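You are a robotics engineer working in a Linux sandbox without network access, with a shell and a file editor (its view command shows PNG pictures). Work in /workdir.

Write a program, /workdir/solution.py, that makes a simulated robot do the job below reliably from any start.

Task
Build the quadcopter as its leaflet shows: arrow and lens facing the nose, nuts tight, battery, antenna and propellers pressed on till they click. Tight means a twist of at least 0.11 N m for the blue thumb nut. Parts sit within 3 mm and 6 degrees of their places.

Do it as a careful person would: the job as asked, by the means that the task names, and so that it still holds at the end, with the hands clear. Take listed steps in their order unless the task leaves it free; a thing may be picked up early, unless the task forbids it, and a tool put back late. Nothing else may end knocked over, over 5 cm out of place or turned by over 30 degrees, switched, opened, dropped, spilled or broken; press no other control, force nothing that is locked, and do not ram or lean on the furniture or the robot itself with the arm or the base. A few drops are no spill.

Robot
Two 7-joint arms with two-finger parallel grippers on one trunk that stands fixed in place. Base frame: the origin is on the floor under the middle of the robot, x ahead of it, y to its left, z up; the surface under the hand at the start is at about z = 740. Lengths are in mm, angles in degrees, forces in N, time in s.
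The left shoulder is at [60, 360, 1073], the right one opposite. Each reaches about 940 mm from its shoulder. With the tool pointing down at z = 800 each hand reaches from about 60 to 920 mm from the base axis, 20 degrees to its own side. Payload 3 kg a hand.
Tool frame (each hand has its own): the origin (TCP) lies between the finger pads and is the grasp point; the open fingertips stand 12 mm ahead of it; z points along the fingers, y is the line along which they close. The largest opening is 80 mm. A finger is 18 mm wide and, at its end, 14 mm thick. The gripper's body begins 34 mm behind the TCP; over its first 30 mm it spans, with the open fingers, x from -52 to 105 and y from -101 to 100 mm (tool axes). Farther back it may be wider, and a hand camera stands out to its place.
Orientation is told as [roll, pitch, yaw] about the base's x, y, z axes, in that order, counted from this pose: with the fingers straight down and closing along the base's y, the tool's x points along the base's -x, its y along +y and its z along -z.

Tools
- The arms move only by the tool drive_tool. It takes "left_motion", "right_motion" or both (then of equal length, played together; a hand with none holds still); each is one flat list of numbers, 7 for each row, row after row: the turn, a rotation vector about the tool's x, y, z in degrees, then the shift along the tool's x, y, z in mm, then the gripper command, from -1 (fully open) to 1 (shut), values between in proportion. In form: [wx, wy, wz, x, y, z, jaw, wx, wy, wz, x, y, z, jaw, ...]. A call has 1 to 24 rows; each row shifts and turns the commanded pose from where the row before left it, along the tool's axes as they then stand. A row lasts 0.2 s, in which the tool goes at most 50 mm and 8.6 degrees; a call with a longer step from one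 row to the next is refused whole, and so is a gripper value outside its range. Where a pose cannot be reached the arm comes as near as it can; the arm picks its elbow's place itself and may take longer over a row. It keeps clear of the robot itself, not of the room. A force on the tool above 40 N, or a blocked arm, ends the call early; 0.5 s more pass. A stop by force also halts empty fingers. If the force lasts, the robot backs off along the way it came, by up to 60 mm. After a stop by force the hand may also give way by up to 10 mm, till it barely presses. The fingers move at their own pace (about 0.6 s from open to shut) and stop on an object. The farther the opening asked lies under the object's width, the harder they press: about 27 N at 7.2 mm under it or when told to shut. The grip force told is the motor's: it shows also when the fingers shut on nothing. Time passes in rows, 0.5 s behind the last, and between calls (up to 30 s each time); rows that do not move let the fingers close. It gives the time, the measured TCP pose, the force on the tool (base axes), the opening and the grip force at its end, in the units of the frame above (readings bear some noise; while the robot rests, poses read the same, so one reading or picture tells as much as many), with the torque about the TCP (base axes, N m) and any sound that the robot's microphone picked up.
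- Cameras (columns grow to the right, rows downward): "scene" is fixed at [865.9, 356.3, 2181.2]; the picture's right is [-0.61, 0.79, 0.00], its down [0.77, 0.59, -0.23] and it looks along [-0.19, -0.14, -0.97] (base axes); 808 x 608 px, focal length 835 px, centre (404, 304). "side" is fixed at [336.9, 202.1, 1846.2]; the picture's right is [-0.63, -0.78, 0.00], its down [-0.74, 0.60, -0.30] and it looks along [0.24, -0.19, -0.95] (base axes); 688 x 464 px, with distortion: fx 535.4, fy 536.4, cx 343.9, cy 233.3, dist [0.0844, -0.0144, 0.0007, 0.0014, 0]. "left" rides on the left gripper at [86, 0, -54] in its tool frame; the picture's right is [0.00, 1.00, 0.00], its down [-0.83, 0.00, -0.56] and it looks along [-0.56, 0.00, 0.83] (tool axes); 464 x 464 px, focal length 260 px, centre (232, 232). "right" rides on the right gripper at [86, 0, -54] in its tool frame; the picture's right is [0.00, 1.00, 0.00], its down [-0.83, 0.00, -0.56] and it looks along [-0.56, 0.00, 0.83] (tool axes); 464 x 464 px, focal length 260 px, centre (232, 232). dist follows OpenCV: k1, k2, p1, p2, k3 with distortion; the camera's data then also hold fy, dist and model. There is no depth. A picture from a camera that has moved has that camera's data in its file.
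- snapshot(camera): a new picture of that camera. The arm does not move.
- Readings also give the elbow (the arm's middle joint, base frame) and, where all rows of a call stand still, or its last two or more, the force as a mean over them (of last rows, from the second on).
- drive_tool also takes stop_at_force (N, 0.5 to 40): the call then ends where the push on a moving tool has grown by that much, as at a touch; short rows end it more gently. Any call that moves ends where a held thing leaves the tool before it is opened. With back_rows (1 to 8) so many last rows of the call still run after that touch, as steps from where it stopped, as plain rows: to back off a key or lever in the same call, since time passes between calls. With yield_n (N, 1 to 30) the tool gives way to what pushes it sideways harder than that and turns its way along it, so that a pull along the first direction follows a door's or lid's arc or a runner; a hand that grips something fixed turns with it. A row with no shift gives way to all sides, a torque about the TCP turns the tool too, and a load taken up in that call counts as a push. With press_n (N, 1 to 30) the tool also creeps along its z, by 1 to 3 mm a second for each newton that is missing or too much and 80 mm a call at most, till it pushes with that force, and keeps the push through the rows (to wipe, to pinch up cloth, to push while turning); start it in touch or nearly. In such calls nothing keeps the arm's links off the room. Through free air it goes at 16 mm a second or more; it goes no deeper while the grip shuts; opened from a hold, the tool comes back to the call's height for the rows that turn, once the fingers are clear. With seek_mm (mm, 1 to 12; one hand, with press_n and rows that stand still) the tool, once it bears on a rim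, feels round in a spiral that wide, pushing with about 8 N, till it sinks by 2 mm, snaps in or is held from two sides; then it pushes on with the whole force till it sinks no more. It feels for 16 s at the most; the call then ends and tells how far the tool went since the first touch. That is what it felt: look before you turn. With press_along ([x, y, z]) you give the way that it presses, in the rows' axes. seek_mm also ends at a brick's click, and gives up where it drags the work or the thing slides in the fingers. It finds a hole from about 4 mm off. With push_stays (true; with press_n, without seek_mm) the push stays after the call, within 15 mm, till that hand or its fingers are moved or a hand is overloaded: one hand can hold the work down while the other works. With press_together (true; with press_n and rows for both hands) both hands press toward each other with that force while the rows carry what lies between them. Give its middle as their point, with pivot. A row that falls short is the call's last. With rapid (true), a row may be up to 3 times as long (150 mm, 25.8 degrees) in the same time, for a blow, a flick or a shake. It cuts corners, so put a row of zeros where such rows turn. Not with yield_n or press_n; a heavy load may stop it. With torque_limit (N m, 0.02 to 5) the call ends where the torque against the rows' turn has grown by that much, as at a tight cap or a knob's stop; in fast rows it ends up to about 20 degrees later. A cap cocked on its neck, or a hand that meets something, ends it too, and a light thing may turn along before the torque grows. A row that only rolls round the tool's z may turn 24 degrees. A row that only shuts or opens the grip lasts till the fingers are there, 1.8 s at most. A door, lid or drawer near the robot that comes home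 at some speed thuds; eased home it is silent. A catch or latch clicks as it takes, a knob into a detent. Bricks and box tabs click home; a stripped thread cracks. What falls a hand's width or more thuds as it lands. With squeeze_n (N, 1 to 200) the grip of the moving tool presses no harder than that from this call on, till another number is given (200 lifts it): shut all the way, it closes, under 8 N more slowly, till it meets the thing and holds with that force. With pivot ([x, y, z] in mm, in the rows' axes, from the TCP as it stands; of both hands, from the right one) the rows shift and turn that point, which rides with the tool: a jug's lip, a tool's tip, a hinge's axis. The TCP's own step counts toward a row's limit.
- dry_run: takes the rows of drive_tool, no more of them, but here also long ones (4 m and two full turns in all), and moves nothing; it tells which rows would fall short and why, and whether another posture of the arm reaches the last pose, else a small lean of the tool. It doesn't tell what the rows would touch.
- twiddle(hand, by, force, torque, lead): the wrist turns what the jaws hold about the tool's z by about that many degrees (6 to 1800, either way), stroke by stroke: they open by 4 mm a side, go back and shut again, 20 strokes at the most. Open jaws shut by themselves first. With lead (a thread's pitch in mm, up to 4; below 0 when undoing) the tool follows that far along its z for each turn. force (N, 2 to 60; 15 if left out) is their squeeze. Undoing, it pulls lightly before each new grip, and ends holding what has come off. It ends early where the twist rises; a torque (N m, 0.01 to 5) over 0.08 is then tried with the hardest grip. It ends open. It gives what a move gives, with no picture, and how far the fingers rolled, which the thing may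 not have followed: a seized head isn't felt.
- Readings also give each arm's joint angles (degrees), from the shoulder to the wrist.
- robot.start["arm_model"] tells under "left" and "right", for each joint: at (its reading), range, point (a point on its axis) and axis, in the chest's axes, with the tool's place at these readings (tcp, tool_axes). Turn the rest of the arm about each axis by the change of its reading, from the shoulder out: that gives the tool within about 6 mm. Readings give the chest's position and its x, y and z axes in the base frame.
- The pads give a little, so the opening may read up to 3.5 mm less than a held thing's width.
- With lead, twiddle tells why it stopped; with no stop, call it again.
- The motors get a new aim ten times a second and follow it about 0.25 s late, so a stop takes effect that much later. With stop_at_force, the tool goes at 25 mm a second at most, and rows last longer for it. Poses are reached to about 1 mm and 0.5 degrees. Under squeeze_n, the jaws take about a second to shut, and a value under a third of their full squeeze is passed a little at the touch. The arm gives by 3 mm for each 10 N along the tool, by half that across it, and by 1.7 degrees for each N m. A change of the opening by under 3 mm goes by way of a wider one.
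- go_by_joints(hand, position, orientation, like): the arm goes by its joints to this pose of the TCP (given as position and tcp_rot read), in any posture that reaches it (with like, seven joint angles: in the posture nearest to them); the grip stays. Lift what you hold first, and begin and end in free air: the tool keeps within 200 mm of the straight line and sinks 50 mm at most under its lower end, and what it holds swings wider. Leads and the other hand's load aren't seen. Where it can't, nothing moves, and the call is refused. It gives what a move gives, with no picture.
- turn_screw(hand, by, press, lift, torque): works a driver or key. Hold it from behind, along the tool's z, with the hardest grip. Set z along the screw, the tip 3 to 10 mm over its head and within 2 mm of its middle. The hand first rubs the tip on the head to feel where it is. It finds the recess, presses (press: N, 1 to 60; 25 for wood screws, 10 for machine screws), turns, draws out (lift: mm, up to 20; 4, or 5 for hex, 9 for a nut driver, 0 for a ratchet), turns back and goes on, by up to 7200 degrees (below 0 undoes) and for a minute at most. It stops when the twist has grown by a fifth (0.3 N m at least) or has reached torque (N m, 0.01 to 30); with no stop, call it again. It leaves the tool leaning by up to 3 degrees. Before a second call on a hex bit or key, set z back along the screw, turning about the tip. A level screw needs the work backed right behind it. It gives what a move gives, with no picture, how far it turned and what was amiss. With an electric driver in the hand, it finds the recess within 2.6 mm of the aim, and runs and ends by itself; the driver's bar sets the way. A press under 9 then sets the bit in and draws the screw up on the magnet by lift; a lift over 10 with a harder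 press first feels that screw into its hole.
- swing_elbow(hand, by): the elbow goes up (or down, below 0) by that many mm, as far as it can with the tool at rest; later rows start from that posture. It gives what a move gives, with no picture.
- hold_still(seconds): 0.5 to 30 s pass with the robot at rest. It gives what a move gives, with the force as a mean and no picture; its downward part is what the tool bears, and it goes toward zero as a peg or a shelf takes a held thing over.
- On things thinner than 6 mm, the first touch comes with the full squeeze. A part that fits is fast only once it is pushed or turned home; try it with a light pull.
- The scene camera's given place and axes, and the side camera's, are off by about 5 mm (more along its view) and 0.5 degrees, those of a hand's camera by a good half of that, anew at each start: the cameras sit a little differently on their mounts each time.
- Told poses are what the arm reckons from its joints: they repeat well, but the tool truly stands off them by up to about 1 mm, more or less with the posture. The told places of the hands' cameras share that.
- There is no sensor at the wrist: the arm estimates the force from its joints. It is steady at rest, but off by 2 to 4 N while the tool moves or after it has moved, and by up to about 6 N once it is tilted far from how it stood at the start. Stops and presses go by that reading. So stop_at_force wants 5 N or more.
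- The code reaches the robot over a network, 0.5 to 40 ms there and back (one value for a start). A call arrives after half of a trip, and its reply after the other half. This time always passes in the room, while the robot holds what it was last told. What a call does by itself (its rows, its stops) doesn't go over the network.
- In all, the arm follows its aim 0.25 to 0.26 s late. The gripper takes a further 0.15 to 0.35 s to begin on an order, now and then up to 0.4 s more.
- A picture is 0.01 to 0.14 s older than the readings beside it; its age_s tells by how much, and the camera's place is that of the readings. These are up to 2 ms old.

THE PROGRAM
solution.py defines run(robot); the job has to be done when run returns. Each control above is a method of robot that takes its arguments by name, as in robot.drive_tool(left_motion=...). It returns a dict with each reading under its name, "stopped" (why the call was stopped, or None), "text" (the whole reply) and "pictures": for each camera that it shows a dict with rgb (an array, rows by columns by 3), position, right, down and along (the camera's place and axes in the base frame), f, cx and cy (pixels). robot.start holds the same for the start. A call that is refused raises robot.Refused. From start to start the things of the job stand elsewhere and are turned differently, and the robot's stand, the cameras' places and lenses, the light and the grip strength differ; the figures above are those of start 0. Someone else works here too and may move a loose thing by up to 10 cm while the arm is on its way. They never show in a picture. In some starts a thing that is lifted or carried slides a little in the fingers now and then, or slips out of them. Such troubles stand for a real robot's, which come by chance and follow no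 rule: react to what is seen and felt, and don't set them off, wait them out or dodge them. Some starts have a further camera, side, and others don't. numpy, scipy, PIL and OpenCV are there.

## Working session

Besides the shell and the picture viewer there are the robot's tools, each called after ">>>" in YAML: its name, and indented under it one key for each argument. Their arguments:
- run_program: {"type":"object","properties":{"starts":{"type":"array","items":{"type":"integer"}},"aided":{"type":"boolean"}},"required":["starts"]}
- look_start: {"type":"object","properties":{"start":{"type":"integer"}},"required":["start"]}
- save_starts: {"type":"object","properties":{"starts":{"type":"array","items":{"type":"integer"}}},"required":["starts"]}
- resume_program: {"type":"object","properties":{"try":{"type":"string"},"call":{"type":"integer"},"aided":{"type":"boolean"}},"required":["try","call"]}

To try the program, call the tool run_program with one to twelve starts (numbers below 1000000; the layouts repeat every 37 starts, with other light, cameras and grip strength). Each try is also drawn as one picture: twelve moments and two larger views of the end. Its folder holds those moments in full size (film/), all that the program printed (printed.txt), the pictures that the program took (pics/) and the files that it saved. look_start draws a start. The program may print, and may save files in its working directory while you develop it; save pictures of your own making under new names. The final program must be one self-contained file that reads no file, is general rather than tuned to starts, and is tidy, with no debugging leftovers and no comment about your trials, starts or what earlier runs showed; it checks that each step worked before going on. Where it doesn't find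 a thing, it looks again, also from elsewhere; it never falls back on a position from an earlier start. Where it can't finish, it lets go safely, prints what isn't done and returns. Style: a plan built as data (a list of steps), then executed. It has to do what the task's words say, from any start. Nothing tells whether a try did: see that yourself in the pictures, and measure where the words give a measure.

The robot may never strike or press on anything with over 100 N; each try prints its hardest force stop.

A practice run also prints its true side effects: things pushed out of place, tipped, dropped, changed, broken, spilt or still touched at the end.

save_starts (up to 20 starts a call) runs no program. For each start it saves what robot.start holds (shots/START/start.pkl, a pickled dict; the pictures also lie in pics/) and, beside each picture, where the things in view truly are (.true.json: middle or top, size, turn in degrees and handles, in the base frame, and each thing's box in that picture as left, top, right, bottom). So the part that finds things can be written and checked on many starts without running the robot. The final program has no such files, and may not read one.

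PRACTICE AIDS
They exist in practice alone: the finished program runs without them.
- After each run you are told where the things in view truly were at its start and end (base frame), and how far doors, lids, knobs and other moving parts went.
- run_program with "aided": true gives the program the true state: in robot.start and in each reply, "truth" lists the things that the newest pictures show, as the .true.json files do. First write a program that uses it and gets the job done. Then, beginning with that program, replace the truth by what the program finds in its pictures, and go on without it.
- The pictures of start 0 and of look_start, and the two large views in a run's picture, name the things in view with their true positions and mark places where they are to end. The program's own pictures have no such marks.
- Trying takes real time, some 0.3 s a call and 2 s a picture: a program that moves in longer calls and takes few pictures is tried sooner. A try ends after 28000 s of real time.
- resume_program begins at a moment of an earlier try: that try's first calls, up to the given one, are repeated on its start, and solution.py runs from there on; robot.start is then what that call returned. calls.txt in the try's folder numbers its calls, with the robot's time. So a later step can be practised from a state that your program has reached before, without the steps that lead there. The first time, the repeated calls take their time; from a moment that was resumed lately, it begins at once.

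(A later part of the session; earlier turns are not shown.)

```bash
cd /workdir && cat src/h_moves.py | tail -n +331
```

```text
        if not known():
            raise Setback(f'no {kind.name} is to be seen')
        return min(known(), key=lambda part: np.linalg.norm((part.T - near)[:2, 3]) + 100 * len(part.failed))

    def nearest_hand(self, T):
        return min(self.hands, key=lambda hand: np.linalg.norm((hand.tcp - T)[:2, 3]))

    def lookout(self, hand, point, height, turn):
        """A clear pose within reach from which the hand's camera sees the surroundings of the point."""
        room = self.bench.room(hand.held)
        yaw = hand.bearing(point) + turn
        inwards = unit((hand.shoulder - point) * (1, 1, 0))
        above = flat(*point[:2], TABLE + height, yaw) @ pose((30, 0, 0)) @ DOWN
        places = [shifted(above, back * (inwards + (0, 0, 0.6))) for back in range(0, 300, 20)]
        return next((T for T in places if hand.reaches(T) and room.depth([T], 80, wide=True)[0] == 0), places[-1])

    # ---- choosing a grasp

    def strain(self, hand, G):
        """What it costs to have the hand at pose G, near the ends of its reach or across the other hand's side."""
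        spin, stretch = np.interp(abs(hand.spin(G)), (0, 150, 170), (0, 1, 4)), np.interp(hand.stretch(G), (600, 690, 710), (0, 2, 9))
        fold = np.interp(min(hand.stretch(G), hand.stretch(backed(G, 100))), (200, 260, 350), (12, 4, 0))
        return spin + stretch + max(spin - 1, 0) * max(stretch - 2, 0) + fold + max(-hand.side * G[1, 3], 0) / 50

    def grasps(self, part, T, goals=None, room=None, bound=np.inf):
        """The ways to take the part from pose T, best first: proper ones that reach a goal too, or without goals, any."""
        room, found = room or self.bench.room(part), []
        among = pinches(part.kind, tuple(T[2, :3].round(2))) if askew(T) else holds(part.kind, not goals)
        for (effort, on_part, width, span, swing), hand in itertools.product(among, self.hands):
            if effort > bound:
                break
            G = T @ on_part
            if not (hand.reaches(G) and hand.reaches(backed(G, 100))) or goals and not any(hand.reaches(goal @ on_part) for goal in goals):
                continue
            failures = part.failures(on_part)
            least = effort + 8 * failures + self.strain(hand, G)
            if least < bound and least + 10 * room.depth([G], min(span + 8, 80))[0] < bound + 30:
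                way = [backed(G, by) for by in (0, 30, 60, 100)]
                least += room.cramping(hand, way) / 3 + 12 * (not np.allclose(swing, np.eye(4)) and room.near.at(apply(T @ swing, part.kind.top)).any())
                for spare in (14, 8):
                    opening = min(span + spare, 80)
                    cost = (least + (14 - spare) / 3 + 10 * (1 + failures) * room.depth(way, opening).max()
                            + min(room.depth(way, opening, wide=True).max(), 40) / 10)
                    found.append(Grasp(hand, on_part, width, opening, swing, cost))
                    bound = min(bound, cost + 4)
        return sorted(found, key=lambda grasp: grasp.cost)

    def pushes(self, part, bound):
        """The pushes that the hands can give the part with the side of a finger, and that cost less than the bound."""
        whole, room, options = self.bench.room(), self.bench.room(part), []
        for (G, opening, way), hand in itertools.product(beside(part), self.hands):
            approach = [backed(G, by) for by in (0, 35, 100)]
            if hand.reaches(G) and hand.reaches(approach[-1]):
                cost = (tilt_of(G @ DOWN) / 16 + self.strain(hand, G) / 2 + 10 * whole.depth(approach, opening).max()
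                        + 8 * part.failures(inv(part.T) @ G))
                if cost < bound:
                    cost += room.cramping(hand, approach) / 3 + min(room.depth(approach, opening, wide=True).max(), 40) / 10
                    options += [Push(hand, G, opening, apply(flat(0, 0, 0, turn), way), None, cost) for turn in (0, 35, -35)]
        for length in (20, 35, 50, 75):
            options = [push._replace(way=length * unit(push.way), cost=push.cost + 0.7) for push in options]
            outcomes = zip(*[options and pushed(part, options, friction) for friction in (0.7, 0.4, 1.1)])
            options = [push._replace(ends=ends) for push, ends in zip(options, outcomes)
                       if push.hand.reaches(shifted(push.start, push.way)) and not room.near.at(apply(ends[0], part.kind.top)).any()]
            yield from (push for push in options if np.abs(offset_of(inv(part.T) @ push.ends[0])).max() > 8)

    def best_push(self, part, bound):
        """The push after which the part would be easiest to take, if both together cost less than the bound."""
        room, best, seen = self.bench.room(part), None, set()
        for push in sorted(self.pushes(part, bound - 8), key=lambda push: push.cost):
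            end = tuple(np.rint(np.r_[push.ends[0][:2, 3] / 20, yaw_of(push.ends[0]) % part.kind.period / 15]))
            away = max(T[0, 3] for T in push.ends) - part.T[0, 3]
            cost = push.cost + 4 + max(away / 20, away / 2 * (part.T[0, 3] > 800))
            if end in seen or cost > bound:
                continue
            depth = room.depth([shifted(push.start, share * push.way) for share in (0, 0.3, 0.65, 1)], push.opening)
            if depth.max() < depth[0] + 0.5:
                seen.add(end)
                for T, turn in zip(push.ends, (0, -8, 8)):
                    if cost < bound:
                        after = self.grasps(part, T @ flat(0, 0, 0, turn), room=room, bound=min(3 * (bound - cost), HOPELESS))
                        cost += min([grasp.cost for grasp in after] + [HOPELESS]) / 3
                if cost < bound:
                    best, bound = push._replace(cost=cost), cost
        return best

    # ---- taking and setting down

    def approach(self, hand, part, on_part, opening):
        """Brings the fingers down to a pose on a loose part, watching it on the way; gives that pose."""
        hand.opening, planned, views = opening, part.T, []
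        part.failed.append(on_part)
        for distance in (100, 40):
            if views:
                hand.go(backed(part.T @ on_part, distance), step=20)
            else:
                self.travel(hand, backed(part.T @ on_part, distance))
            views.append(hand.look())
            if not self.sight(part, views):
                self.seek_loose(hand, part)
                raise Setback(f'the {part.kind.name} is not where it was')
            if np.abs(offset_of(inv(planned) @ part.T)).max() > 7:
                raise Setback(f'the {part.kind.name} has moved')
        G = part.T @ on_part
        hand.go(backed(G, 8), step=8, still=0, stop_at_force=7) and hand.go(G, step=2.5, stop_at_force=7)
        note('down', offset_of(inv(part.T @ on_part) @ hand.tcp), hand.force, hand.reply['stopped'])
        if apply(inv(G), hand.tcp[:3, 3])[2] < -2.5:
            hand.go(backed(G, 60), step=15)
            raise Blocked(f'a finger came down on something beside the {part.kind.name}')
        return G

    def push(self, part, push):
        """Pushes a part with the side of a finger, and looks where it has come to lie."""
        hand = push.hand
        note('push', part.kind.name, hand.name, offset_of(push.start @ DOWN), push.opening, push.way, offset_of(inv(part.T) @ push.ends[0]), push.cost)
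        G, before = self.approach(hand, part, inv(part.T) @ push.start, push.opening), part.T
        hand.go(shifted(G, push.way), step=4, stop_at_force=8)
        note('pushed', (hand.tcp - G)[:3, 3], hand.force, hand.reply['stopped'])
        clear = shifted(hand.aim, -6 * unit(push.way))
        hand.go(clear, backed(clear, 70), step=10)
        part.T = push.ends[0]
        self.seek_loose(hand, part)
        note('RESULT', offset_of(inv(before) @ part.T))
        if part not in self.bench.loose:
            raise Setback(f'the {part.kind.name} is not to be seen after a push')

    def take(self, part, grasp):
        hand, on_part = grasp.hand, grasp.on_part
        G, part.fallen = self.approach(hand, part, on_part, grasp.opening), askew(part.T)
        hand.set_jaws(0)
        note('shut', hand.width, grasp.width, hand.force)
        skew = yaw_of(grasp.swing)
        if not grasp.width - 4.5 < hand.width < (grasp.opening - 5 if skew else grasp.width + 3):
            hand.set_jaws(grasp.opening)
            hand.go(backed(G, 60), step=15)
            raise Setback(f'the fingers missed the {part.kind.name}')
        view, options = hand.look(), []
        middle = apply(on_part, (0, 0, 8))
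        for share, slid in itertools.product(np.linspace(0, 1, 6), (0, 5, -5)) if skew else ((0, 0),):
            T = part.T @ pose(middle, (0, 0, -share * skew)) @ pose(-middle) @ grasp.swing
            T = shifted(T, hand.tcp[:3, 1] * (hand.tcp[:3, 1] @ (hand.tcp - G)[:3, 3]) + slid * unit(hand.tcp[:3, 0] * (1, 1, 0)))
            slack = 0.5 + abs(skew) / 15, 0.5 + abs(skew) / 15, 0.4, 0.7 if on_part[2, 1] ** 2 < 1e-3 else 5, 0.2, 3
            options += [(T, 0.35), part.kind.fit(T, [view], (1.5, 1.5, 1.5, 5, 5, 5) if askew(T) else slack, self.bench.around(part))]
        T, support = max(options, key=lambda option: option[1])
        note('held', offset_of(inv(part.T) @ T), support, offset_of(inv(T) @ hand.tcp @ DOWN))
        part.T = T
        hand.held, hand.in_hand, hand.grip_width, hand.balks = part, inv(hand.tcp) @ part.T, hand.width, 0
        hand.grip_outline = Outline(part.kind.shape, part.T, view, self.bench.around(part)).learn(part.T)
        part.failed.pop()
        hand.go(raised(hand.aim, 12), step=6, still=0)

    def check_load(self, hand, view):
        """Follows the held part's pose in the fingers by the edges that it showed when taken, and hides it in the view."""
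        part = hand.held
        if hand.width < hand.grip_width - 4:
            raise Setback(f'the {part.kind.name} slipped out')
        expected, outline = hand.tcp @ hand.in_hand, hand.grip_outline.in_view(view)
        if len(outline.points) > 15:
            options = []
            for x, z, pitch in ((0, 0, 0), (0, 3, 0), (0, 7, 0), (3, 0, 0), (-3, 0, 0), (0, 0, 5), (0, 0, -5), (0, 2, 12), (0, 2, -12)):
                T = hand.tcp @ pose((x, 0, z), (0, pitch, 0)) @ hand.in_hand
                for reach in (2, 1.5) if not options else (7, 4, 2.5, 1.5):
                    T = align([outline], T, expected, (2, 0.5, 3, 1, 4, 0.01 if part.kind.period == ROUND else 2), reach)
                options.append((outline.support(T).mean() - 0.04 * bool(options), T))
            support, T = max(options, key=lambda option: option[0])
            shift = np.linalg.norm(outline.project(T)[0] - outline.project(expected)[0], axis=1).mean()
            note('load', offset_of(inv(expected) @ T), support, shift, len(outline.points))
            if support > 0.4 and shift > 0.45:
                note('SLID', offset_of(inv(hand.tcp) @ T @ inv(hand.in_hand)))
                hand.in_hand = inv(hand.tcp) @ T
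        part.T = hand.tcp @ hand.in_hand
        view.hidden.append(part.thing)

    def let_go(self, hand, rise=45):
        part, hand.held = hand.held, None
        part.T = hand.tcp @ hand.in_hand
        hand.set_jaws(hand.grip_width + 9)
        hand.go(backed(hand.aim, 15), step=5, still=0)
        hand.go(backed(hand.aim, rise - 15), step=15)
        return part

    def set_down(self, hand, T):
        """Lays the held part on the table at pose T."""
        self.travel(hand, raised(T @ inv(hand.in_hand), 22), 40)
        self.look(hand)
        G = T @ inv(hand.in_hand)
        hand.go(raised(G, 6), step=8, still=0, stop_at_force=7) and hand.go(raised(G, -1.3), step=1.2, stop_at_force=6)
        note('touch', offset_of(inv(T) @ hand.tcp @ hand.in_hand), hand.force, hand.reply['stopped'])
        if (hand.tcp - G)[2, 3] > 4 + 2 * hand.balks ** 2:
            hand.balks += 1
            self.bench.furniture.add(apply(raised(T, 10), hand.held.kind.top))
            hand.go(raised(G, 60), step=12)
            raise Blocked(f'something lies where the {hand.held.kind.name} was to be laid')
        part = self.let_go(hand, 70)
        part.T, part.failed = levelled(part.T), []
        if askew(T):
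            self.seek_loose(hand, part, fallen=True)
        elif not self.sight(part, [hand.look()]):
            self.seek_loose(hand, part)
            raise Setback(f'the {part.kind.name} did not stay where it was laid')

    def free_place(self, hand, goals=None):
        """A pose on the table for the held part, clear of all else and of the drone's site, at which it is easy to take again."""
        part, on_part, room = hand.held, inv(hand.in_hand), self.bench.room(hand.held)
        rest = most_upright(part.kind, on_part) if part.fallen else np.eye(4)
        space = Relief(room.near.heights).add(apply(self.site, DRONE.top)).distances()
        options = np.array(list(itertools.product(range(280, 720, 20), range(-440, 441, 20), range(0, 360, 30))), float)
        points = apply(rest, part.kind.top[::len(part.kind.top) // 40])
        clearance = np.zeros(len(options))
        for yaw in range(0, 360, 30):
            rows = options[:, 2] == yaw
            clearance[rows] = space.at(options[rows, None, :2] + turned(points[:, :2], yaw)).min(1)
        to_site = np.linalg.norm(options[:, :2] - self.site[:2, 3], axis=1)
        costs = (np.maximum(60 - clearance, 0) / 5 + np.linalg.norm(options[:, :2] - part.T[:2, 3], axis=1) / 200 + to_site / 150
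                 + np.abs(wrap(options[:, 2] - yaw_of(part.T @ inv(rest)))) / 180
                 + 1e3 * ((clearance < 8) | (to_site < 160 * (part.kind.name == 'antenna'))))
        best, tried = None, 0
        for index in np.argsort(costs):
            if best and (costs[index] > best[0] or tried > 400) or costs[index] > 1e3:
                break
            T = flat(*options[index, :2], TABLE, options[index, 2]) @ rest
            G = T @ on_part
            if hand.reaches(G) and hand.reaches(backed(G, 100)):
                again, tried = self.grasps(part, T, None if askew(T) else goals or [T], room, HOPELESS), tried + 1 + 9 * askew(T)
                cost = (costs[index] + 10 * room.depth([G, backed(G, 40)], hand.grip_width + 9).max()
                        + (room.cramping(hand, [G]) + 2 * self.strain(hand, G) + (again[0].cost if again else 99)) / 3)
                if best is None or cost < best[0]:
                    best = cost, T
        note('place', part.kind.name, best and (best[0], offset_of(best[1]), offset_of(best[1] @ on_part @ DOWN)), tried)
        return best[1] if best else levelled(part.T @ inv(rest)) @ rest

    def shift(self, part, goals=None):
        """Moves a part, taken in whatever way is possible, to a free place; an awkward one is first pushed to lie better."""
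        for tries_left in (3, 2, 1, 0):
            options = self.grasps(part, part.T)
            cost = min([grasp.cost for grasp in options] + [HOPELESS])
            push = tries_left and not askew(part.T) and cost > (16 if part.kind is part.kind.upright else 50) and self.best_push(part, cost)
            if not push:
                break
            self.push(part, push)
        if not options:
            raise Setback(f'the {part.kind.name} is out of reach')
        grasp = options[0]
        note('shift', part.kind.name, grasp.hand.name, offset_of(grasp.on_part @ DOWN), yaw_of(grasp.swing), grasp.cost)
        self.take(part, grasp)
        self.set_down(grasp.hand, self.free_place(grasp.hand, goals))

    def stand_up(self, hand):
        """Sets the toppled part that the hand holds on its foot."""
        part, rest = hand.held, hand.held.kind.rest
        part.kind, part.T, part.failed, hand.in_hand = part.kind.upright, part.T @ rest, [], hand.in_hand @ rest
        hand.grip_outline.refer_to(rest)
        self.set_down(hand, self.free_place(hand))

    def set_upright(self):
        """Moves each part that lies askew to a free place, again and again till it stands upright."""
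        for part in list(self.bench.loose):
            for tries_left in range(5, -1, -1):
                if part in self.bench.loose and askew(part.T):
                    if not tries_left:
                        raise Setback(f'the {part.kind.name} does not come upright')
                    self.shift(part)

    def free_hands(self):
        """After a setback, lays down what a hand still holds, or looks for what has slipped out of it."""
        for hand in self.hands:
            part = hand.held
            if part:
                hand.set_jaws(0)
                part.T = levelled(hand.tcp @ hand.in_hand)
                if hand.width > hand.grip_width - 4:
                    self.set_down(hand, self.free_place(hand))
                else:
                    hand.held, hand.opening = None, 50
                    self.seek_loose(hand, part, fallen=True)
```

```bash
cd /workdir && cat src/g_bench.py src/f_kit.py
```

```text
# ---------------------------------------------------------------- what is known of the bench

ON_TABLE = (6, 6, 0.3, 0.3, 0.3, 15)
TABLE_TOP = (230, -660), (1040, 660)
RIVALS = {'red': 'white', 'white': 'red', 'orange': 'mint', 'mint': 'orange'}


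class Room:
    """Tells how deep a hand, and what it holds, would come into a relief."""

    def __init__(self, furniture, parts):
        loose = Relief()
        for part in parts:
            loose.add(apply(part.T, part.kind.top))
        self.near, self.far, self.wide = (Relief(np.maximum(furniture.grown(a).heights, loose.grown(b).heights))
                                          for a, b in ((5, 2.5), (10, 5), (25, 12)))
        self.far.heights += 3
        self.wide.heights += 12 * (self.wide.heights > 0)

    def depth(self, poses, opening, load=np.zeros((0, 3)), wide=False):
        """For each pose; `load` are points in the tool's axes. With `wide`, a good way round things is asked for."""
        poses = np.array(poses)
        return np.max([(self.wide if wide else relief).depth(points @ poses[:, :3, :3].transpose(0, 2, 1) + poses[:, None, :3, 3]).max(1)
                       for points, relief in ((np.vstack([finger_points(opening), load]), self.near), (BODY_POINTS, self.far))], 0)

    def cramping(self, hand, poses):
        """About how deep the hand's forearm would come into things at these poses."""
        return min(self.far.depth(hand.forearm(np.array(poses))).max(), 80)


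class Bench:
    """The furniture, the loose parts, and the parts of the drone under the names of their steps."""

    def __init__(self):
        self.furniture, self.loose, self.built = Relief(), [], {}

    def parts(self, but=None):
        return [part for part in (*self.loose, *self.built.values()) if part is not but]

    def room(self, but=None):
        return Room(self.furniture, self.parts(but))

    def around(self, part):
        return [other.thing for other in self.parts(part)
                if np.linalg.norm((other.T - part.T)[:2, 3]) < other.kind.radius + part.kind.radius + 30]

    def drone(self):
        """The built parts as one."""
        T = self.built['frame'].T
        return Part(merged(self.built.values(), T), T)

    def move_drone(self, T):
        change = T @ inv(self.built['frame'].T)
        for part in self.built.values():
            part.T = change @ part.T


def best_views(views, point, count=4):
    """The nearest views that show the point, from places well apart."""
    chosen = []
    for view in sorted(views, key=lambda view: np.linalg.norm(view.eye - point)):
        if view.clear(point[None])[0] > 0.5 and (len(views) <= count or all(np.linalg.norm(view.eye - v.eye) > 60 for v in chosen)):
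            chosen.append(view)
    return chosen[:count]


def miscoloured(kind, T, views):
    """Whether the views show a motor or a propeller at pose T in the colour of the other sort."""
    return any(np.mean([sample(tints(view)[RIVALS[name]] - tints(view)[name], view.project(apply(T, points))) for view in views]) > 0.2
               for name, points in kind.pattern.items() if name in RIVALS and kind.count == 2)


def search(kind, mosaic, taken=(), count=1, least=0.36):
    """Up to `count` parts of this kind, upright or toppled, that the mosaic's views show apart from the taken parts."""
    occupied = Relief()
    for part in taken:
        occupied.add(apply(part.T, part.kind.top))

    def free(kind, T):
        return (occupied.at(apply(T, kind.top)) > 0).mean() < 0.3
    turns = {'camera': range(0, 360, 45), 'flight controller': range(0, 360, 90)}.get(kind.name, (0,))
    kept = []
    for form, spread in itertools.product((kind, *kind.toppled), ((0,), (-9, 0, 9))):
        found = []
        for T, agreement in mosaic.candidates(form.pattern, form.period, count + (20 if kind.name == 'camera' else 6)):
            views = best_views(mosaic.views, T[:3, 3])
            if views and agreement > 0.4 and free(form, T) and not miscoloured(form, T, views) and len(found) * len(spread) ** 2 < 27:
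                reach = max(3, 4 / views[0].pixel_size(T[:3, 3]))
                T, support = max((fit(form.shape, T @ flat(x, y, 0, turn), views, ON_TABLE, (), (reach, reach / 1.5, 2, 1.5), 150)
                                  for x in spread for y in spread for turn in turns), key=lambda result: result[1])
                found.append((support * agreement ** 0.5, levelled(T)))
        note('search', form.name, form is kind, len(spread), [(round(score, 2), T[:2, 3].round()) for score, T in sorted(found, key=lambda r: -r[0])[:count + 1]])
        for score, T in sorted(found, key=lambda result: -result[0]):
            if score > least and free(form, T):
                occupied.add(apply(T, form.top))
                kept.append(Part(form, T))
                if len(kept) == count:
                    return kept
    return kept


@functools.cache
def attitudes(kind):
    """Ways in which a fallen part may lie, each with the pattern that it then shows."""
    axes = [(1, 0, 0), (-1, 0, 0), (0, 1, 0), (0, -1, 0)][:1 if kind.period == ROUND else 4]
    rests = [np.eye(4)] + [pose(rot=tilt * np.array(axis)) for tilt in (14, 35, 62, 90) for axis in axes]
    rests = [raised(rest, -apply(rest, kind.shape.points)[:, 2].min()) for rest in rests]
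    return [(rest, pattern(Shape([(apply(rest, points), colour) for points, colour in kind.solids])))
            for rest in rests if apply(rest, kind.shape.points)[:, 2].max() < 70]


def tumbled(kind, mosaic, others):
    """The pose of a part that may lie any way, on the table or on the other parts, and how well the views bear it out."""
    def known(T):
        return any(part.kind.name.split()[-1] == kind.name.split()[-1] and np.linalg.norm((part.T - T)[:3, 3]) < 12
                   and (kind.radius < 30 or abs(part.T[:3, 0] @ T[:3, 0]) > 0.97) for part in others)

    def refined(T, agreement, slack, reaches, limit):
        around = [part.thing for part in others if np.linalg.norm((part.T - T)[:2, 3]) < part.kind.radius + kind.radius]
        T, support = kind.fit(T, best_views(mosaic.views, T[:3, 3]), slack, around, reaches, limit)
        return support * agreement ** 0.5 * (apply(T, kind.shape.points)[:, 2].min() > TABLE - 2.5 and not known(T)), T, agreement
    guesses = [(agreement, raised(T, lift) @ rest) for (rest, groups), lift in itertools.product(attitudes(kind), (0, 10, 22, 36))
               for T, agreement in mosaic.candidates({name: points + (0, 0, lift) for name, points in groups.items()}, 360, 4)]
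    found, tried = [], collections.Counter()
    for agreement, T in sorted(guesses, key=lambda guess: -guess[0]):
        spot = tuple(np.rint(T[:2, 3] / 30))
        if len(found) < 45 and tried[spot] < 15 and not known(T):
            tried[spot] += 1
            found += [refined(T @ flat(0, 0, 0, turn), agreement, (6, 6, 6, 15, 15, 15), (8, 5, 3, 2), 120)
                      for turn in (range(0, 360, 90) if kind.name in ('camera', 'flight controller') and T[2, 2] > 0.9 else (0,))]
    found = [refined(T, agreement, (4, 4, 4, 10, 10, 10), (4, 2.5, 1.5), 400) for _, T, agreement in sorted(found, key=lambda r: -r[0])[:6]]
    note('tumbled', kind.name, [(round(s, 2), round(a, 2), T[:3, 3].round(), round(tilt_of(T))) for s, T, a in sorted(found, key=lambda r: -r[0])[:3]])
    return max(found, key=lambda result: result[0] + 0.04 * (not askew(result[1])), default=(0, None))[:2]


# ---------------------------------------------------------------- the kinds of parts and the plan

class Kind:
    """A kind of part. It looks the same after a turn by `period`; a grip is (x, y, z, yaw, width).

    It is put on with one of its `grips`; the `spare` ones only serve to fetch it from an awkward place."""

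    def __init__(self, name, count, solids, period, grips, spare, entry=0.0, holes=((0, 0),), play=(0.35, 0.35, 0.2, 0.3, 0.3, 0.6)):
        self.name, self.count, self.solids, self.period, self.entry = name, count, solids, period, entry
        self.grips, self.spare, self.holes = grips, spare, np.c_[np.array(holes), np.zeros(len(holes))]
        self.shape, self.play = Shape(solids), np.array(play)
        self.pattern = pattern(self.shape)
        top = from_above(self.shape, 1.5)[0]
        self.top = top[np.isfinite(top[..., 2])]
        self.radius = np.linalg.norm(self.top[:, :2], axis=1).max()
        self.twins = [flat(0, 0, 0, yaw) for yaw in range(0, 360, period)]
        self.upright, self.rest, self.toppled = self, np.eye(4), []

    def may_lie(self, rest, grips, spare):
        """Adds a kind for such a part that has toppled into the pose `rest`; its grips serve to stand it up."""
        kind = Kind(self.name, 0, [(apply(rest, points), colour) for points, colour in self.solids], 360, grips, spare)
        kind.upright, kind.rest = self, rest
        self.toppled.append(kind)

    def fit(self, T, views, slack, *more, **options):
        return fit(self.shape, T, views, (*slack[:5], 0.01 if self.period == ROUND else slack[5]), *more, **options)


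def all_round(x, z, width):
    return [(x, 0, z, yaw, width) for yaw in range(0, 180, 30)]


ROUND = 20
ARM_GRIPS = [(-5, 0, 14.3, 0, 14.5)], [(-48, 0, 14.3, 0, 16), (-28, 0, 14.3, 0, 16), *all_round(MOTOR, 26, 28)]
ARM_HOLES, ARM_PLAY = [(22 - ARM, 0), (46 - ARM, 0)], (0.3, 0.25, 0.2, 0.4, 0.3, 1.3)
PROPELLER_GRIPS = [(0, 0, 13.8, 0, 15.8)], []
KINDS = {kind.name: kind for kind in (
    Kind('frame', 1, frame_solids(), 360, [(POCKET, 0, 17.5, 0, 28.5)], all_round(STUD, 30, 5) + all_round(-STUD, 30, 5)),
    Kind('red arm', 2, arm_solids(RED), 360, *ARM_GRIPS, 8, ARM_HOLES, ARM_PLAY),
    Kind('silver arm', 2, arm_solids(SILVER), 360, *ARM_GRIPS, 8, ARM_HOLES, ARM_PLAY),
    Kind('canopy', 1, canopy_solids(), 180, [(0, 0, 14.5, 0, 44)],
         [(46, 0, 14.5, 0, 26), (-46, 0, 14.5, 0, 26), (0, 0, 28, 90, 65)], 32, [(STUD, 0), (-STUD, 0)]),
    Kind('power board', 1, board_solids(), 180, [(0, 0, 14, 0, 52.8)],
         [(42, 0, 14, 0, 24.8), (-42, 0, 14, 0, 24.8), (0, 12, 21.5, 90, 27.2), (0, -12, 21.5, 90, 27.2)], 40, [(STUD, 0), (-STUD, 0)]),
    Kind('battery', 1, battery_solids(), 180, [(0, 0, 19.5, 0, 30)], [(0, 0, 16, 90, 58)], 5, rect(58, 30)),
    Kind('orange propeller', 2, propeller_solids(ORANGE, 1), 180, *PROPELLER_GRIPS, 9, play=(0.2, 0.2, 0.3, 0.7, 0.7, 15)),
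    Kind('green propeller', 2, propeller_solids(MINT, -1), 180, *PROPELLER_GRIPS, 9, play=(0.2, 0.2, 0.3, 0.7, 0.7, 15)),
    Kind('flight controller', 1, controller_solids(), 360, [(0, 0, 14, 0, 34.3)], [(0, 0, 14, 90, 34.3)], 9, rect(24, 24)),
    Kind('antenna', 1, antenna_solids(), ROUND, [(0, 0, 25, 0, 11.8)], [(0, 0, 48, 0, 15.7)], 8.5, play=(0.2, 0.2, 0.3, 1, 1, 0.01)),
    Kind('nut', 2, nut_solids(), ROUND, [(0, 0, 18.5, 0, 18.3)], [(0, 0, 14, 0, 18.3)], 17, play=(0.15, 0.15, 1.5, 0.3, 0.3, 0.01)),
    Kind('camera', 1, camera_solids(), 360, [(0, 0, 23, 0, 21.7)], [(3.7, 0, 24, 90, 29)], 8.5, rect(22, 22), (0.35, 0.35, 0.4, 1, 1, 1.5)))}
KINDS['antenna'].may_lie(pose((-28, 0, 6.3), (0, 88, 0)), [(22, 0, 14, 0, 15.7)], [(-14, 0, 14, 0, 12.6)])

Step = collections.namedtuple('Step', 'action name kind base seat', defaults=(None,) * 3)
CORNERS = (('front right', 'red', 'orange', -45), ('front left', 'silver', 'green', 45),
           ('rear left', 'red', 'orange', 135), ('rear right', 'silver', 'green', -135))
PLAN = [  # the leaflet's steps: what to do, with which part and of what kind, and its seat on an earlier part
    Step('explore', 'bench'),
    Step('lay_out', 'frame', 'frame'),
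    *[Step('lay', f'{corner} arm', f'{motor} arm', 'frame', flat(0, 0, 0, yaw) @ flat(ARM, 0, 0)) for corner, motor, _, yaw in CORNERS],
    Step('lay', 'power board', 'power board', 'frame', flat(0, 0, 12)),
    Step('lay', 'flight controller', 'flight controller', 'power board', flat(0, 0, 8)),
    Step('lay', 'camera', 'camera', 'frame', flat(POCKET, 0, 3.7)),
    Step('lay', 'canopy', 'canopy', 'frame', flat(0, 0, 20)),
    Step('screw', 'front nut', 'nut', 'frame', flat(STUD, 0, 34.9)),
    Step('screw', 'rear nut', 'nut', 'frame', flat(-STUD, 0, 34.9)),
    *[Step('tighten', f'{end} nut') for end in ('rear', 'front') * 2],
    Step('click', 'battery', 'battery', 'canopy', flat(0, 0, 14.9)),
    Step('click', 'antenna', 'antenna', 'frame', flat(POST, 0, 11.8)),
    *[Step('click', f'{corner} propeller', f'{blade} propeller', f'{corner} arm', flat(MOTOR, 0, 32, 90)) for corner, _, blade, _ in CORNERS],
    Step('inspect', 'quadcopter')]


class Part:
    """A part at pose T, with the tool's poses on it that have failed; once built in, it belongs at `seat` on its `base`."""

    def __init__(self, kind, T):
        self.kind, self.T, self.failed, self.fallen, self.base, self.seat = kind, T, [], False, None, None

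    @property
    def thing(self):
        return self.kind.shape, self.T

    @property
    def misfit(self):
        return offset_of(inv(self.base.T @ self.seat) @ self.T)

    def failures(self, on_part):
        return sum(np.abs(offset_of(inv(other) @ on_part)).max() < 12 for other in self.failed)


def fit_together(parts, views, around=(), reaches=(7, 4, 2.5, 1.5)):
    """Fits the frame, which comes first, and the parts that sit on it with some play; gives each part's edge supports."""
    prior, drawn = levelled(parts[0].T), None
    for reach in reaches:
        if drawn is None or np.abs(offset_of(inv(drawn) @ parts[0].T)).max() > 1.5:
            drawn = parts[0].T
            outlines = [(index, Outline(part.kind.shape, part.T, view, [*(p.thing for p in parts if p is not part), *around], 350))
                        for index, part in enumerate(parts) for view in views]
            outlines = [(index, outline) for index, outline in outlines if len(outline.points) > 5]
        matches = [outline.match(parts[index].T, reach) for index, outline in outlines]
        for tolerance in (reach, reach / 2, reach / 2):
            blocks = [(-offset_of(inv(prior) @ parts[0].T), {0: np.eye(6)}, (6, 6, 0.7, 0.2, 0.2, 6))]
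            for index, part in enumerate(parts[1:], 1):
                own = adjoint(pose(-part.kind.holes.mean(0)))
                carried = own @ adjoint(inv(part.T) @ part.base.T)
                blocks.append((-own @ part.misfit, {index: own, parts.index(part.base): -carried}, part.kind.play))
            for (index, outline), found in zip(outlines, matches):
                miss, slopes = outline.equations(parts[index].T, found, tolerance)
                blocks.append((miss, {index: slopes[:, :6]}, np.ones(len(miss))))
            A = np.vstack([np.hstack([slopes.get(index, np.zeros((len(miss), 6))) for index in range(len(parts))])
                           / np.array(spread)[:, None] for miss, slopes, spread in blocks])
            b = np.concatenate([miss / spread for miss, _, spread in blocks])
            for part, step in zip(parts, np.linalg.solve(A.T @ A, A.T @ b).reshape(-1, 6)):
                part.T = part.T @ pose(step[:3], step[3:])
    return [np.concatenate([[], *(outline.support(part.T) for index, outline in outlines if parts[index] is part)]) for part in parts]


def whole_drone():
    """The finished drone as one kind, in the frame's axes."""
    placed = {'frame': Part(KINDS['frame'], np.eye(4))}
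    for step in PLAN:
        if step.base:
            placed[step.name] = Part(KINDS[step.kind], placed[step.base].T @ step.seat)
    return merged(placed.values(), np.eye(4))


def merged(parts, T):
    """The parts as one kind, in the axes of pose T."""
    solids = [(apply(inv(T) @ part.T, points), colour) for part in parts for points, colour in part.kind.solids]
    return Kind('drone', 1, solids, 360, [], [])


DRONE = whole_drone()
```

```bash
cd /workdir && cat src/e_hand.py exp/dev.py exp/e9.py exp/e10.py
```

```text
# ---------------------------------------------------------------- a hand with its camera

DOWN = pose(rot=(0, 180, 0))
FINGER = Shape(finger_solids())


class Setback(Exception):
    """A step did not go as planned."""


class Blocked(Setback):
    """A hand or its load has met something that was not known to be there."""


def tool(x, y, z, yaw=0.0, pitch=0.0, roll=0.0):
    """A pose of the tool: pointing down and turned by yaw, then leaning about its own y and x."""
    return flat(x, y, z, yaw) @ DOWN @ pose(rot=(0, pitch, 0)) @ pose(rot=(roll, 0, 0))


def backed(T, by):
    return T @ pose((0, 0, -by))


def raised(T, by):
    return shifted(T, (0, 0, by))


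class Hand:
    def __init__(self, robot, name):
        self.robot, self.name = robot, name
        model = robot.start['arm_model'][name]
        self.shoulder = np.array(robot.start['chest position']) + model['point'][0]
        self.side = np.sign(self.shoulder[1])
        self.parking, self.heard = tool(345, 500 * self.side, TABLE + 380), []
        self.read(robot.start)
        self.aim, self.opening = self.tcp, 80.0
        self.held, self.in_hand, self.grip_width, self.grip_outline, self.balks = None, None, 0.0, None, 0
        self.camera = Camera(inv(self.tcp) @ told_pose(robot.start['pictures'][name]))

    def read(self, reply):
        turn = Rotation.from_euler('xyz', reply[self.name + '_tcp_rot'], degrees=True).as_rotvec(degrees=True)
        self.tcp = pose(reply[self.name + '_position'], turn) @ DOWN
        self.width = reply[self.name + '_gripper_width']
        self.force = np.array(reply[self.name + '_contact_force'], float)
        self.reply = reply
        self.heard += [line for line in reply.get('text', '').splitlines() if line.startswith('heard')]

    def bearing(self, p):
        return np.degrees(np.arctan2(p[1] - self.shoulder[1], p[0] - self.shoulder[0]))

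    def spin(self, T):
        """How far the wrist is turned from the middle of its range at pose T."""
        return wrap(yaw_of(T @ DOWN) - self.bearing(T[:3, 3]) + 45 * self.side)

    def stretch(self, T):
        """The least distance from the shoulder to the wrist at pose T."""
        x, y, z = apply(inv(backed(T, 207)), self.shoulder)
        return np.hypot(np.hypot(x, y) - 88, z)

    def forearm(self, poses):
        """For each pose, points on the underside of the wrist and the forearm, with the elbow up."""
        axis = poses[:, :3, 2]
        flange = poses[:, :3, 3] - 207 * axis
        wrist = flange + 88 * unit(np.cross(axis, np.cross((self.shoulder - flange) * (1, 1, 0), axis)))
        back, distance = unit(self.shoulder - wrist), np.linalg.norm(self.shoulder - wrist, axis=1, keepdims=True)
        left = unit(np.cross(back, (0, 0, 1)))
        rise = np.arccos(np.clip((393 ** 2 + distance ** 2 - 327 ** 2) / (2 * 393 * distance), -1, 1))
        along = np.cos(rise) * back + np.sin(rise) * np.cross(left, back)
        return wrist[:, None] + FOREARM_POINTS @ np.stack([along, -self.side * left, np.cross(left, along)], 1)

    def reaches(self, T):
        x, y, _ = backed(T, 207)[:3, 3]
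        return abs(self.spin(T)) < 170 and 200 < self.stretch(T) < 710 and x > 180 - 0.6 * min(self.side * y, 0) and self.leans_well(T)

    def leans_well(self, T):
        """Whether the tool does not point far back at the shoulder."""
        return T[:3, 2] @ unit((self.shoulder - T[:3, 3]) * (1, 1, 0)) < (0.55 if T[2, 2] < -0.7 else -0.5)

    def path(self, a, b, step=45.0):
        """Poses on the way from a to b, turning the way round that the wrist allows."""
        yaws = [self.spin(T) + self.bearing(T[:3, 3]) - 45 * self.side for T in (a, b)]
        leans = [rotvec(flat(0, 0, 0, -yaw) @ T @ DOWN) for yaw, T in zip(yaws, (a, b))]
        turn = abs(yaws[1] - yaws[0]) + np.linalg.norm(leans[1] - leans[0])
        n = int(np.ceil(max(np.linalg.norm(b[:3, 3] - a[:3, 3]) / step, turn / 8.2, 1)))
        return [flat(*(a[:3, 3] + s * (b[:3, 3] - a[:3, 3])), yaws[0] + s * (yaws[1] - yaws[0]))
                @ pose(rot=leans[0] + s * (leans[1] - leans[0])) @ DOWN for s in np.arange(1, n + 1) / n]

    def rows(self, poses):
        steps = [inv(a) @ b for a, b in zip([self.aim] + poses, poses)]
        return [float(v) for step in steps for v in (*rotvec(step), *step[:3, 3], 1 - self.opening / 40)]

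    def halted(self, goal):
        """Whether the last call was stopped, or fell short of the goal."""
        return bool(self.reply['stopped'] or 'is now the measured' in self.reply['text']
                    or f'{self.name} hand out of reach' in self.reply['text'] and np.abs(offset_of(inv(goal) @ self.tcp)).max() > 5)

    def drive(self, poses, **options):
        """Runs through the poses; gives False where the robot stopped before the last."""
        for first in range(0, len(poses), 24):
            batch = poses[first:first + 24]
            self.read(self.robot.drive_tool(**{self.name + '_motion': self.rows(batch)}, **options))
            if "on the row's line" in self.reply['text']:
                way = unit(batch[-1][:3, 3] - self.aim[:3, 3])
                self.aim = min(batch, key=lambda T: np.linalg.norm(T[:3, 3] - self.tcp[:3, 3]))
                self.aim = shifted(self.aim, way * (way @ (self.tcp - self.aim)[:3, 3]))
                return False
            if self.halted(batch[-1]):
                self.aim = self.tcp
                return False
            self.aim = batch[-1]
        return True

    def poses(self, goals, step=45.0):
        return [T for a, b in zip([self.aim, *goals], goals) for T in self.path(a, b, step)]

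    def go(self, *goals, step=45.0, still=1, **options):
        poses = self.poses(goals, step)
        return self.drive(poses + poses[-1:] * still, **options)

    def roll(self, angle, step=22.0, **options):
        """Turns the tool about its own z."""
        turns = np.linspace(0, angle, int(abs(angle) / step) + 2)[1:]
        return self.drive([self.aim @ flat(0, 0, 0, turn) for turn in turns], **options)

    def unwind(self):
        """Takes the arm by its joints to its parking place, in about the posture that it had at the start."""
        if self.tcp[2, 3] < TABLE + 220:
            self.go(raised(self.tcp, TABLE + 220 - self.tcp[2, 3]), stop_at_force=10)
        if self.tcp[2, 3] > TABLE + 120:
            self.read(self.robot.go_by_joints(hand=self.name, position=self.parking[:3, 3].tolist(), orientation=[0, 0, 0],
                                              like=list(self.robot.start[self.name + '_joint angles'])))
            self.aim = self.tcp

    def set_jaws(self, opening, **options):
        self.opening = float(np.clip(opening, 0, 80))
        self.drive([self.aim] * 3, **options)

    def look(self):
        picture = self.robot.snapshot(camera=self.name)['pictures'][self.name]
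        self.aim = self.tcp
        fingers = [(FINGER, self.tcp @ flat(0, 0, 0, a) @ pose((0, self.width / 2, 0))) for a in (0, 180)]
        return View(picture, self.camera, self.tcp, fingers)


def box_points(xs, ys, z, spacing):
    sides = [np.linspace(a, b, int(np.ceil((b - a) / spacing)) + 1) for a, b in (xs, ys)]
    return grid(*sides, z).reshape(-1, 3)


FINGER_POINTS = np.vstack([box_points((-5.5, 5.5), (0, 14), 12.5, 4), box_points((-9, 9), (0, 14), 9, 4.5),
                           box_points((-10, 10), (19, 19), -9, 4), box_points((-11, 11), (26, 26), -20, 4)])
BODY_POINTS = np.vstack([box_points((-20, 20), (-101, 101), -35, 9), box_points((-52, -27), (-16, 16), -47, 9),
                         box_points((74, 110), (-13, 13), -51, 9), box_points((28, 74), (0, 0), -72, 9),
                         box_points((-32, 32), (-103, 103), -62, 16), box_points((-32, 32), (-103, 103), -100, 32),
                         *[np.c_[circle(r), np.full(20, z)] for r, z in ((50, -110), (58, -160), (64, -220), (64, -280))]])
FOREARM_POINTS = np.vstack([box_points((-44, -44), (-55, 130), -20, 20), box_points((-20, 100), (-55, 130), -46, 20),
                            box_points((130, 280), (-55, 95), -46, 30)])


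def finger_points(opening):
    one = FINGER_POINTS + (0, opening / 2, 0)
    return np.vstack([one, one * (1, -1, 1)])


import pickle, os, json, time, traceback
np.set_printoptions(suppress=True,precision=2,linewidth=220)
CFG=json.load(open('/workdir/exp/cfg.json'))
LOG={'calls':0,'t':0,'f':None}
def note(*a):
    def f(x):
        if isinstance(x,(float,np.floating)): return f'{x:.2f}'
        if isinstance(x,tuple): return '('+' '.join(map(f,x))+')'
        return ' '.join(str(x).split())
    if LOG['f'] is None: LOG['f']=open('log.txt','a')
    print(f"[{LOG['calls']} {LOG['t']:.0f}s]",*map(f,a),file=LOG['f'],flush=True)
def sounds(hand):
    return [l for l in hand.reply['text'].split('\n') if not l.startswith(('left','right','chest','time','stopped'))]
class Counted:
    def __init__(s,robot,start): s.r=robot; s.start=start; s.Refused=robot.Refused
    def __getattr__(s,n):
        def call(**k):
            if LOG['calls']>CFG.get('cap',1050): raise RuntimeError('CAP')
            r=getattr(s.r,n)(**k); LOG['calls']+=1; LOG['t']=r.get('time',LOG['t']); return r
        return call
def save(job,name):
    b=job.bench
    st=dict(calls=LOG['calls'],furn=b.furniture.heights,loose=[(p.kind.name+'*'*(p.kind is not p.kind.upright),p.T) for p in b.loose],built=[(n,p.kind.name,p.T) for n,p in b.built.items()],site=job.site,
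      hands=[dict(tcp=h.tcp,aim=h.aim,opening=h.opening,width=h.width,force=h.force,reply={k:v for k,v in h.reply.items() if k!='pictures'},in_hand=h.in_hand,grip_width=h.grip_width,outline=h.held and {k:v for k,v in h.grip_outline.__dict__.items() if k!='view'},held=b.loose.index(h.held) if h.held else None,cam=(h.camera.nominal,h.camera.error,h.camera.gains)) for h in job.hands],start=job.hands[0].robot.start)
    st['start']={k:({c:{kk:vv for kk,vv in p.items() if kk!='rgb'} for c,p in v.items()} if k=='pictures' else v) for k,v in st['start'].items()}
    pickle.dump(st,open(f'state_{LOG["calls"]}.pkl','wb')); note('SAVED',name)
def load(robot,path):
    st=pickle.load(open(path,'rb')); LOG['calls']=st['calls']
    job=Job(Counted(robot,st['start'])); b=job.bench
    b.furniture=Relief(st['furn']); b.loose=[Part(KINDS[k[:-1]].toppled[0] if '*' in k else KINDS[k],T) for k,T in st['loose']]; b.built={n:Part(KINDS[k],pose(T[:3,3],rotvec(T))) for n,k,T in st['built']}; job.site=st['site']
    for s in PLAN:
        if s.base and s.name in b.built:
            p=b.built[s.name]; p.base=b.built[s.base]; p.seat=min((s.seat@t for t in p.kind.twins),key=lambda S:abs(yaw_of(inv(p.base.T@S)@p.T)))
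    job.surveys=1
    for h,d in zip(job.hands,st['hands']):
        h.camera.nominal,h.camera.error,h.camera.gains=d.pop('cam'); i=d.pop('held'); o=d.pop('outline',None); h.grip_outline=Outline.__new__(Outline); h.grip_outline.__dict__.update(o or {}); h.__dict__.update(d); h.held=None if i is None else b.loose[i]
    return job
_look=Hand.look
def _rec(self):
    v=_look(self)
    pickle.dump(dict(call=LOG['calls'],h=self.name,img=v.image.astype(np.uint8),f=v.focal,c=v.centre,tcp=v.tcp,w=self.width,cam=(self.camera.nominal,self.camera.error,self.camera.gains),
        held=self.held and (self.held.kind.name,self.in_hand)),open('views.pkl','ab'))
    return v
Hand.look=_rec
def brief(hand):
    return ' | '.join(l for l in hand.reply['text'].split('\n') if not l.startswith(('left_','right_','chest','time')))
def tru(robot,cam,*names):
    r=robot.snapshot(camera=cam); t=r.get('truth') or []
    t=t['things'] if isinstance(t,dict) else t
    return [(x['name'],x.get('centre'),x.get('yaw')) for x in t if any(n in x['name'] for n in names)]
def allowed(hand):
    return [l for l in hand.reply['text'].split('\n') if 'allow' in l]
def verdict(job):
    r=job.hands[0].robot.snapshot(camera='scene'); t=r.get('truth')
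    if not t: return
    t=t['things'] if isinstance(t,dict) else t
    f=[x for x in t if 'frame' in x['name']][0]; F=flat(*f['centre'][:2],740,f['yaw']-90)@pose((-2,0,0)); out=[]
    want={'red motor':[(-45,74.5,20,0,360),(135,74.5,20,0,360)],'silver motor':[(45,74.5,20,0,360),(-135,74.5,20,0,360)],'board':[(0,0,20,90,180)],'controller':[(0,0,24,90,360)],'camera':[(0,74.7,18,90,360)],'canopy':[(0,0,30,90,180)],
      'orange prop':[(-45,120,37,0,1),(135,120,37,0,1)],'green prop':[(45,120,37,0,1),(-135,120,37,0,1)],'nut':[(0,44,41,0,1),(180,44,41,0,1)],'battery':[(0,0,48,90,180)],'antenna':[(180,71,40.5,0,1)]}
    for k,places in want.items():
        got=[x for x in t if k in x['name']]
        for a,rad,z,yaw,per in places:
            if not got: out.append(k+':unseen'); continue
            p=apply(F@flat(0,0,0,a),(rad,0,z)); x=min(got,key=lambda x:np.linalg.norm(x['centre']-p)); d=x['centre']-p; e=wrap(x['yaw']-yaw_of(F)-a-yaw,per)
            if np.linalg.norm(d[:2])>(4.5 if 'prop' in k else 2.6) or abs(d[2])>1.1 or abs(e)>4.1 or x.get('tilt',0)>3: out.append(f'{k}:{d.round(1)} {e:.0f} tilt {x.get("tilt")}')
    note('VERDICT',out); print('VERDICT',out)


def run(robot):
    job=load(robot,'/workdir/runs/030_start21/state_432.pkl')
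    nut=job.bench.built['rear nut']; hand=min(job.hands,key=lambda hand: np.linalg.norm((hand.tcp - nut.T)[:2, 3])); robot=hand.robot
    def tr():
        t=tru(robot,hand.name,'nut','frame'); f=[x for x in t if 'frame' in x[0]][0]; n=min((x for x in t if 'nut' in x[0]),key=lambda x:np.linalg.norm(x[1][:2]-nut.T[:2,3]))
        return 'nut-frame',wrap(n[2]-f[2]),'frame',f[1][:2],f[2],'z',n[1][2]
    def tq(): return hand.reply[hand.name+'_wrist_torque'][2]
    def over(opening,h):
        hand.opening,yaw=opening,hand.bearing(nut.T[:3,3])-45*hand.side+130
        job.view_drone(hand,nut,inv(nut.T)@tool(*nut.T[:2,3],nut.T[2,3]+55,yaw))
        grip=tool(*nut.T[:2,3],nut.T[2,3]+h,yaw)
        hand.go(raised(grip,8),step=12,still=0); hand.go(grip,step=3); hand.go(shifted(grip,(grip-hand.tcp)[:3,3]))
    def wring(N,n=4):
        over(27,20.3); hand.set_jaws(0,squeeze_n=N); hand.set_jaws(0); hand.go(raised(hand.aim,-min(N/12,2.5))); z=hand.tcp[2,3]
        note('GRIP',N,hand.reply[hand.name+'_gripper_force'],hand.width,hand.force,tq(),*tr())
        for k in range(n):
            hand.roll(60,step=10); note('  ',z-hand.tcp[2,3],hand.force,tq(),*tr())
        hand.set_jaws(27,squeeze_n=200); hand.go(raised(hand.aim,37),step=12)
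    def press(F,w=12,n=3):
        over(w,25.5)
        for _ in range(8):
            miss=F-hand.force[2]
            if miss<1.5: break
            hand.go(raised(hand.aim,-miss/3.3),step=2)
        note('PRESS',F,w,hand.width,hand.force,offset_of(inv(nut.T)@hand.tcp@DOWN),(hand.aim-hand.tcp)[:3,3],tq(),*tr()); 
        for k in range(n):
            hand.roll(60,step=8); note('  ',hand.force,hand.width,offset_of(inv(nut.T)@hand.tcp@DOWN),tq(),hand.reply['stopped'],*tr())
        hand.go(raised(hand.aim,42),step=6)
    try:
        for N in (23,23): wring(N)
        for F in (20,25,25,30): press(F)
        for N in (35,200): wring(N,3)
    except Exception: note(traceback.format_exc())


T0=time.time()
def run(robot):
    "drag tests"
    job=Job(Counted(robot,robot.start))
    try:
        job.attempt(job.explore,PLAN[0]); save(job,'explore'); note('FOUND',len(job.bench.loose))
        spots={'canopy':(0,0,14.9),'green propeller':(0,0,9.2),'orange propeller':(0,0,9.2),'battery':(0,0,25),'flight controller':(0,0,8),'power board':(42,0,8)}
        pitches=itertools.cycle((30,0,45,15))
        for p in list(job.bench.loose):
            if p.kind.name not in spots: continue
            room=job.bench.room(p); pitch=next(pitches); best=None
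            def at(T,yaw,pitch):
                s=apply(T,spots[p.kind.name]); G=tool(*s,yaw,pitch); P=apply(G,finger_points(0)); low=P[P[:,2]<P[:,2].min()+0.5]
                return shifted(G,s-low.mean(0))
            for hand in job.hands:
                b=hand.bearing(p.T[:3,3])
                for yaw,way in itertools.product(b+np.array([0,-30,30,180]),b+180+np.array([0,-40,40,-80,80])):
                    G=at(p.T,yaw,pitch); d=np.array([np.cos(np.radians(way)),np.sin(np.radians(way)),0])
                    Gs=[backed(G,100),backed(G,40)]+[shifted(G,d*s) for s in (0,20,40,60)]
                    if all(hand.reaches(g) for g in Gs):
                        c=room.depth(Gs,0).max()*10+sum(room.near.at(apply(shifted(p.T,d*s),p.kind.top)).any()*20 for s in (20,40,60))+hand.stretch(G)/100
                        if best is None or c<best[0]: best=c,hand,yaw,d
            if not best or best[0]>15: note('skip',p.kind.name); continue
            _,hand,yaw,d=best; hand.opening=0
            job.travel(hand,backed(at(p.T,yaw,pitch),70)); job.sight(p,[hand.look()])
            G=at(p.T,yaw,pitch)
            hand.go(raised(G,8),step=8,still=0,stop_at_force=7) and hand.go(raised(G,-2.5),step=1.2,stop_at_force=6)
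            note('down',p.kind.name,pitch,offset_of(inv(G)@hand.tcp),hand.force,bool(hand.reply['stopped']))
            T=p.T; hand.go(shifted(hand.aim,d*60),step=6); note('dragged',(hand.tcp-G)[:3,3],hand.force,hand.reply['stopped'])
            hand.go(raised(hand.aim,12),step=4,still=0); hand.go(backed(hand.aim,70),step=20); p.T=shifted(p.T,d*45)
            v=hand.look(); ok=job.find_near(p,[v],[o for o in job.bench.loose if o is not p])
            note('RESULT',p.kind.name,pitch,ok,(p.T-T)[:2,3]@d[:2],yaw_of(inv(T)@p.T))
        note('END',time.process_time(),time.time()-T0)
    except Exception: note(traceback.format_exc()); print(traceback.format_exc()[-400:])
```

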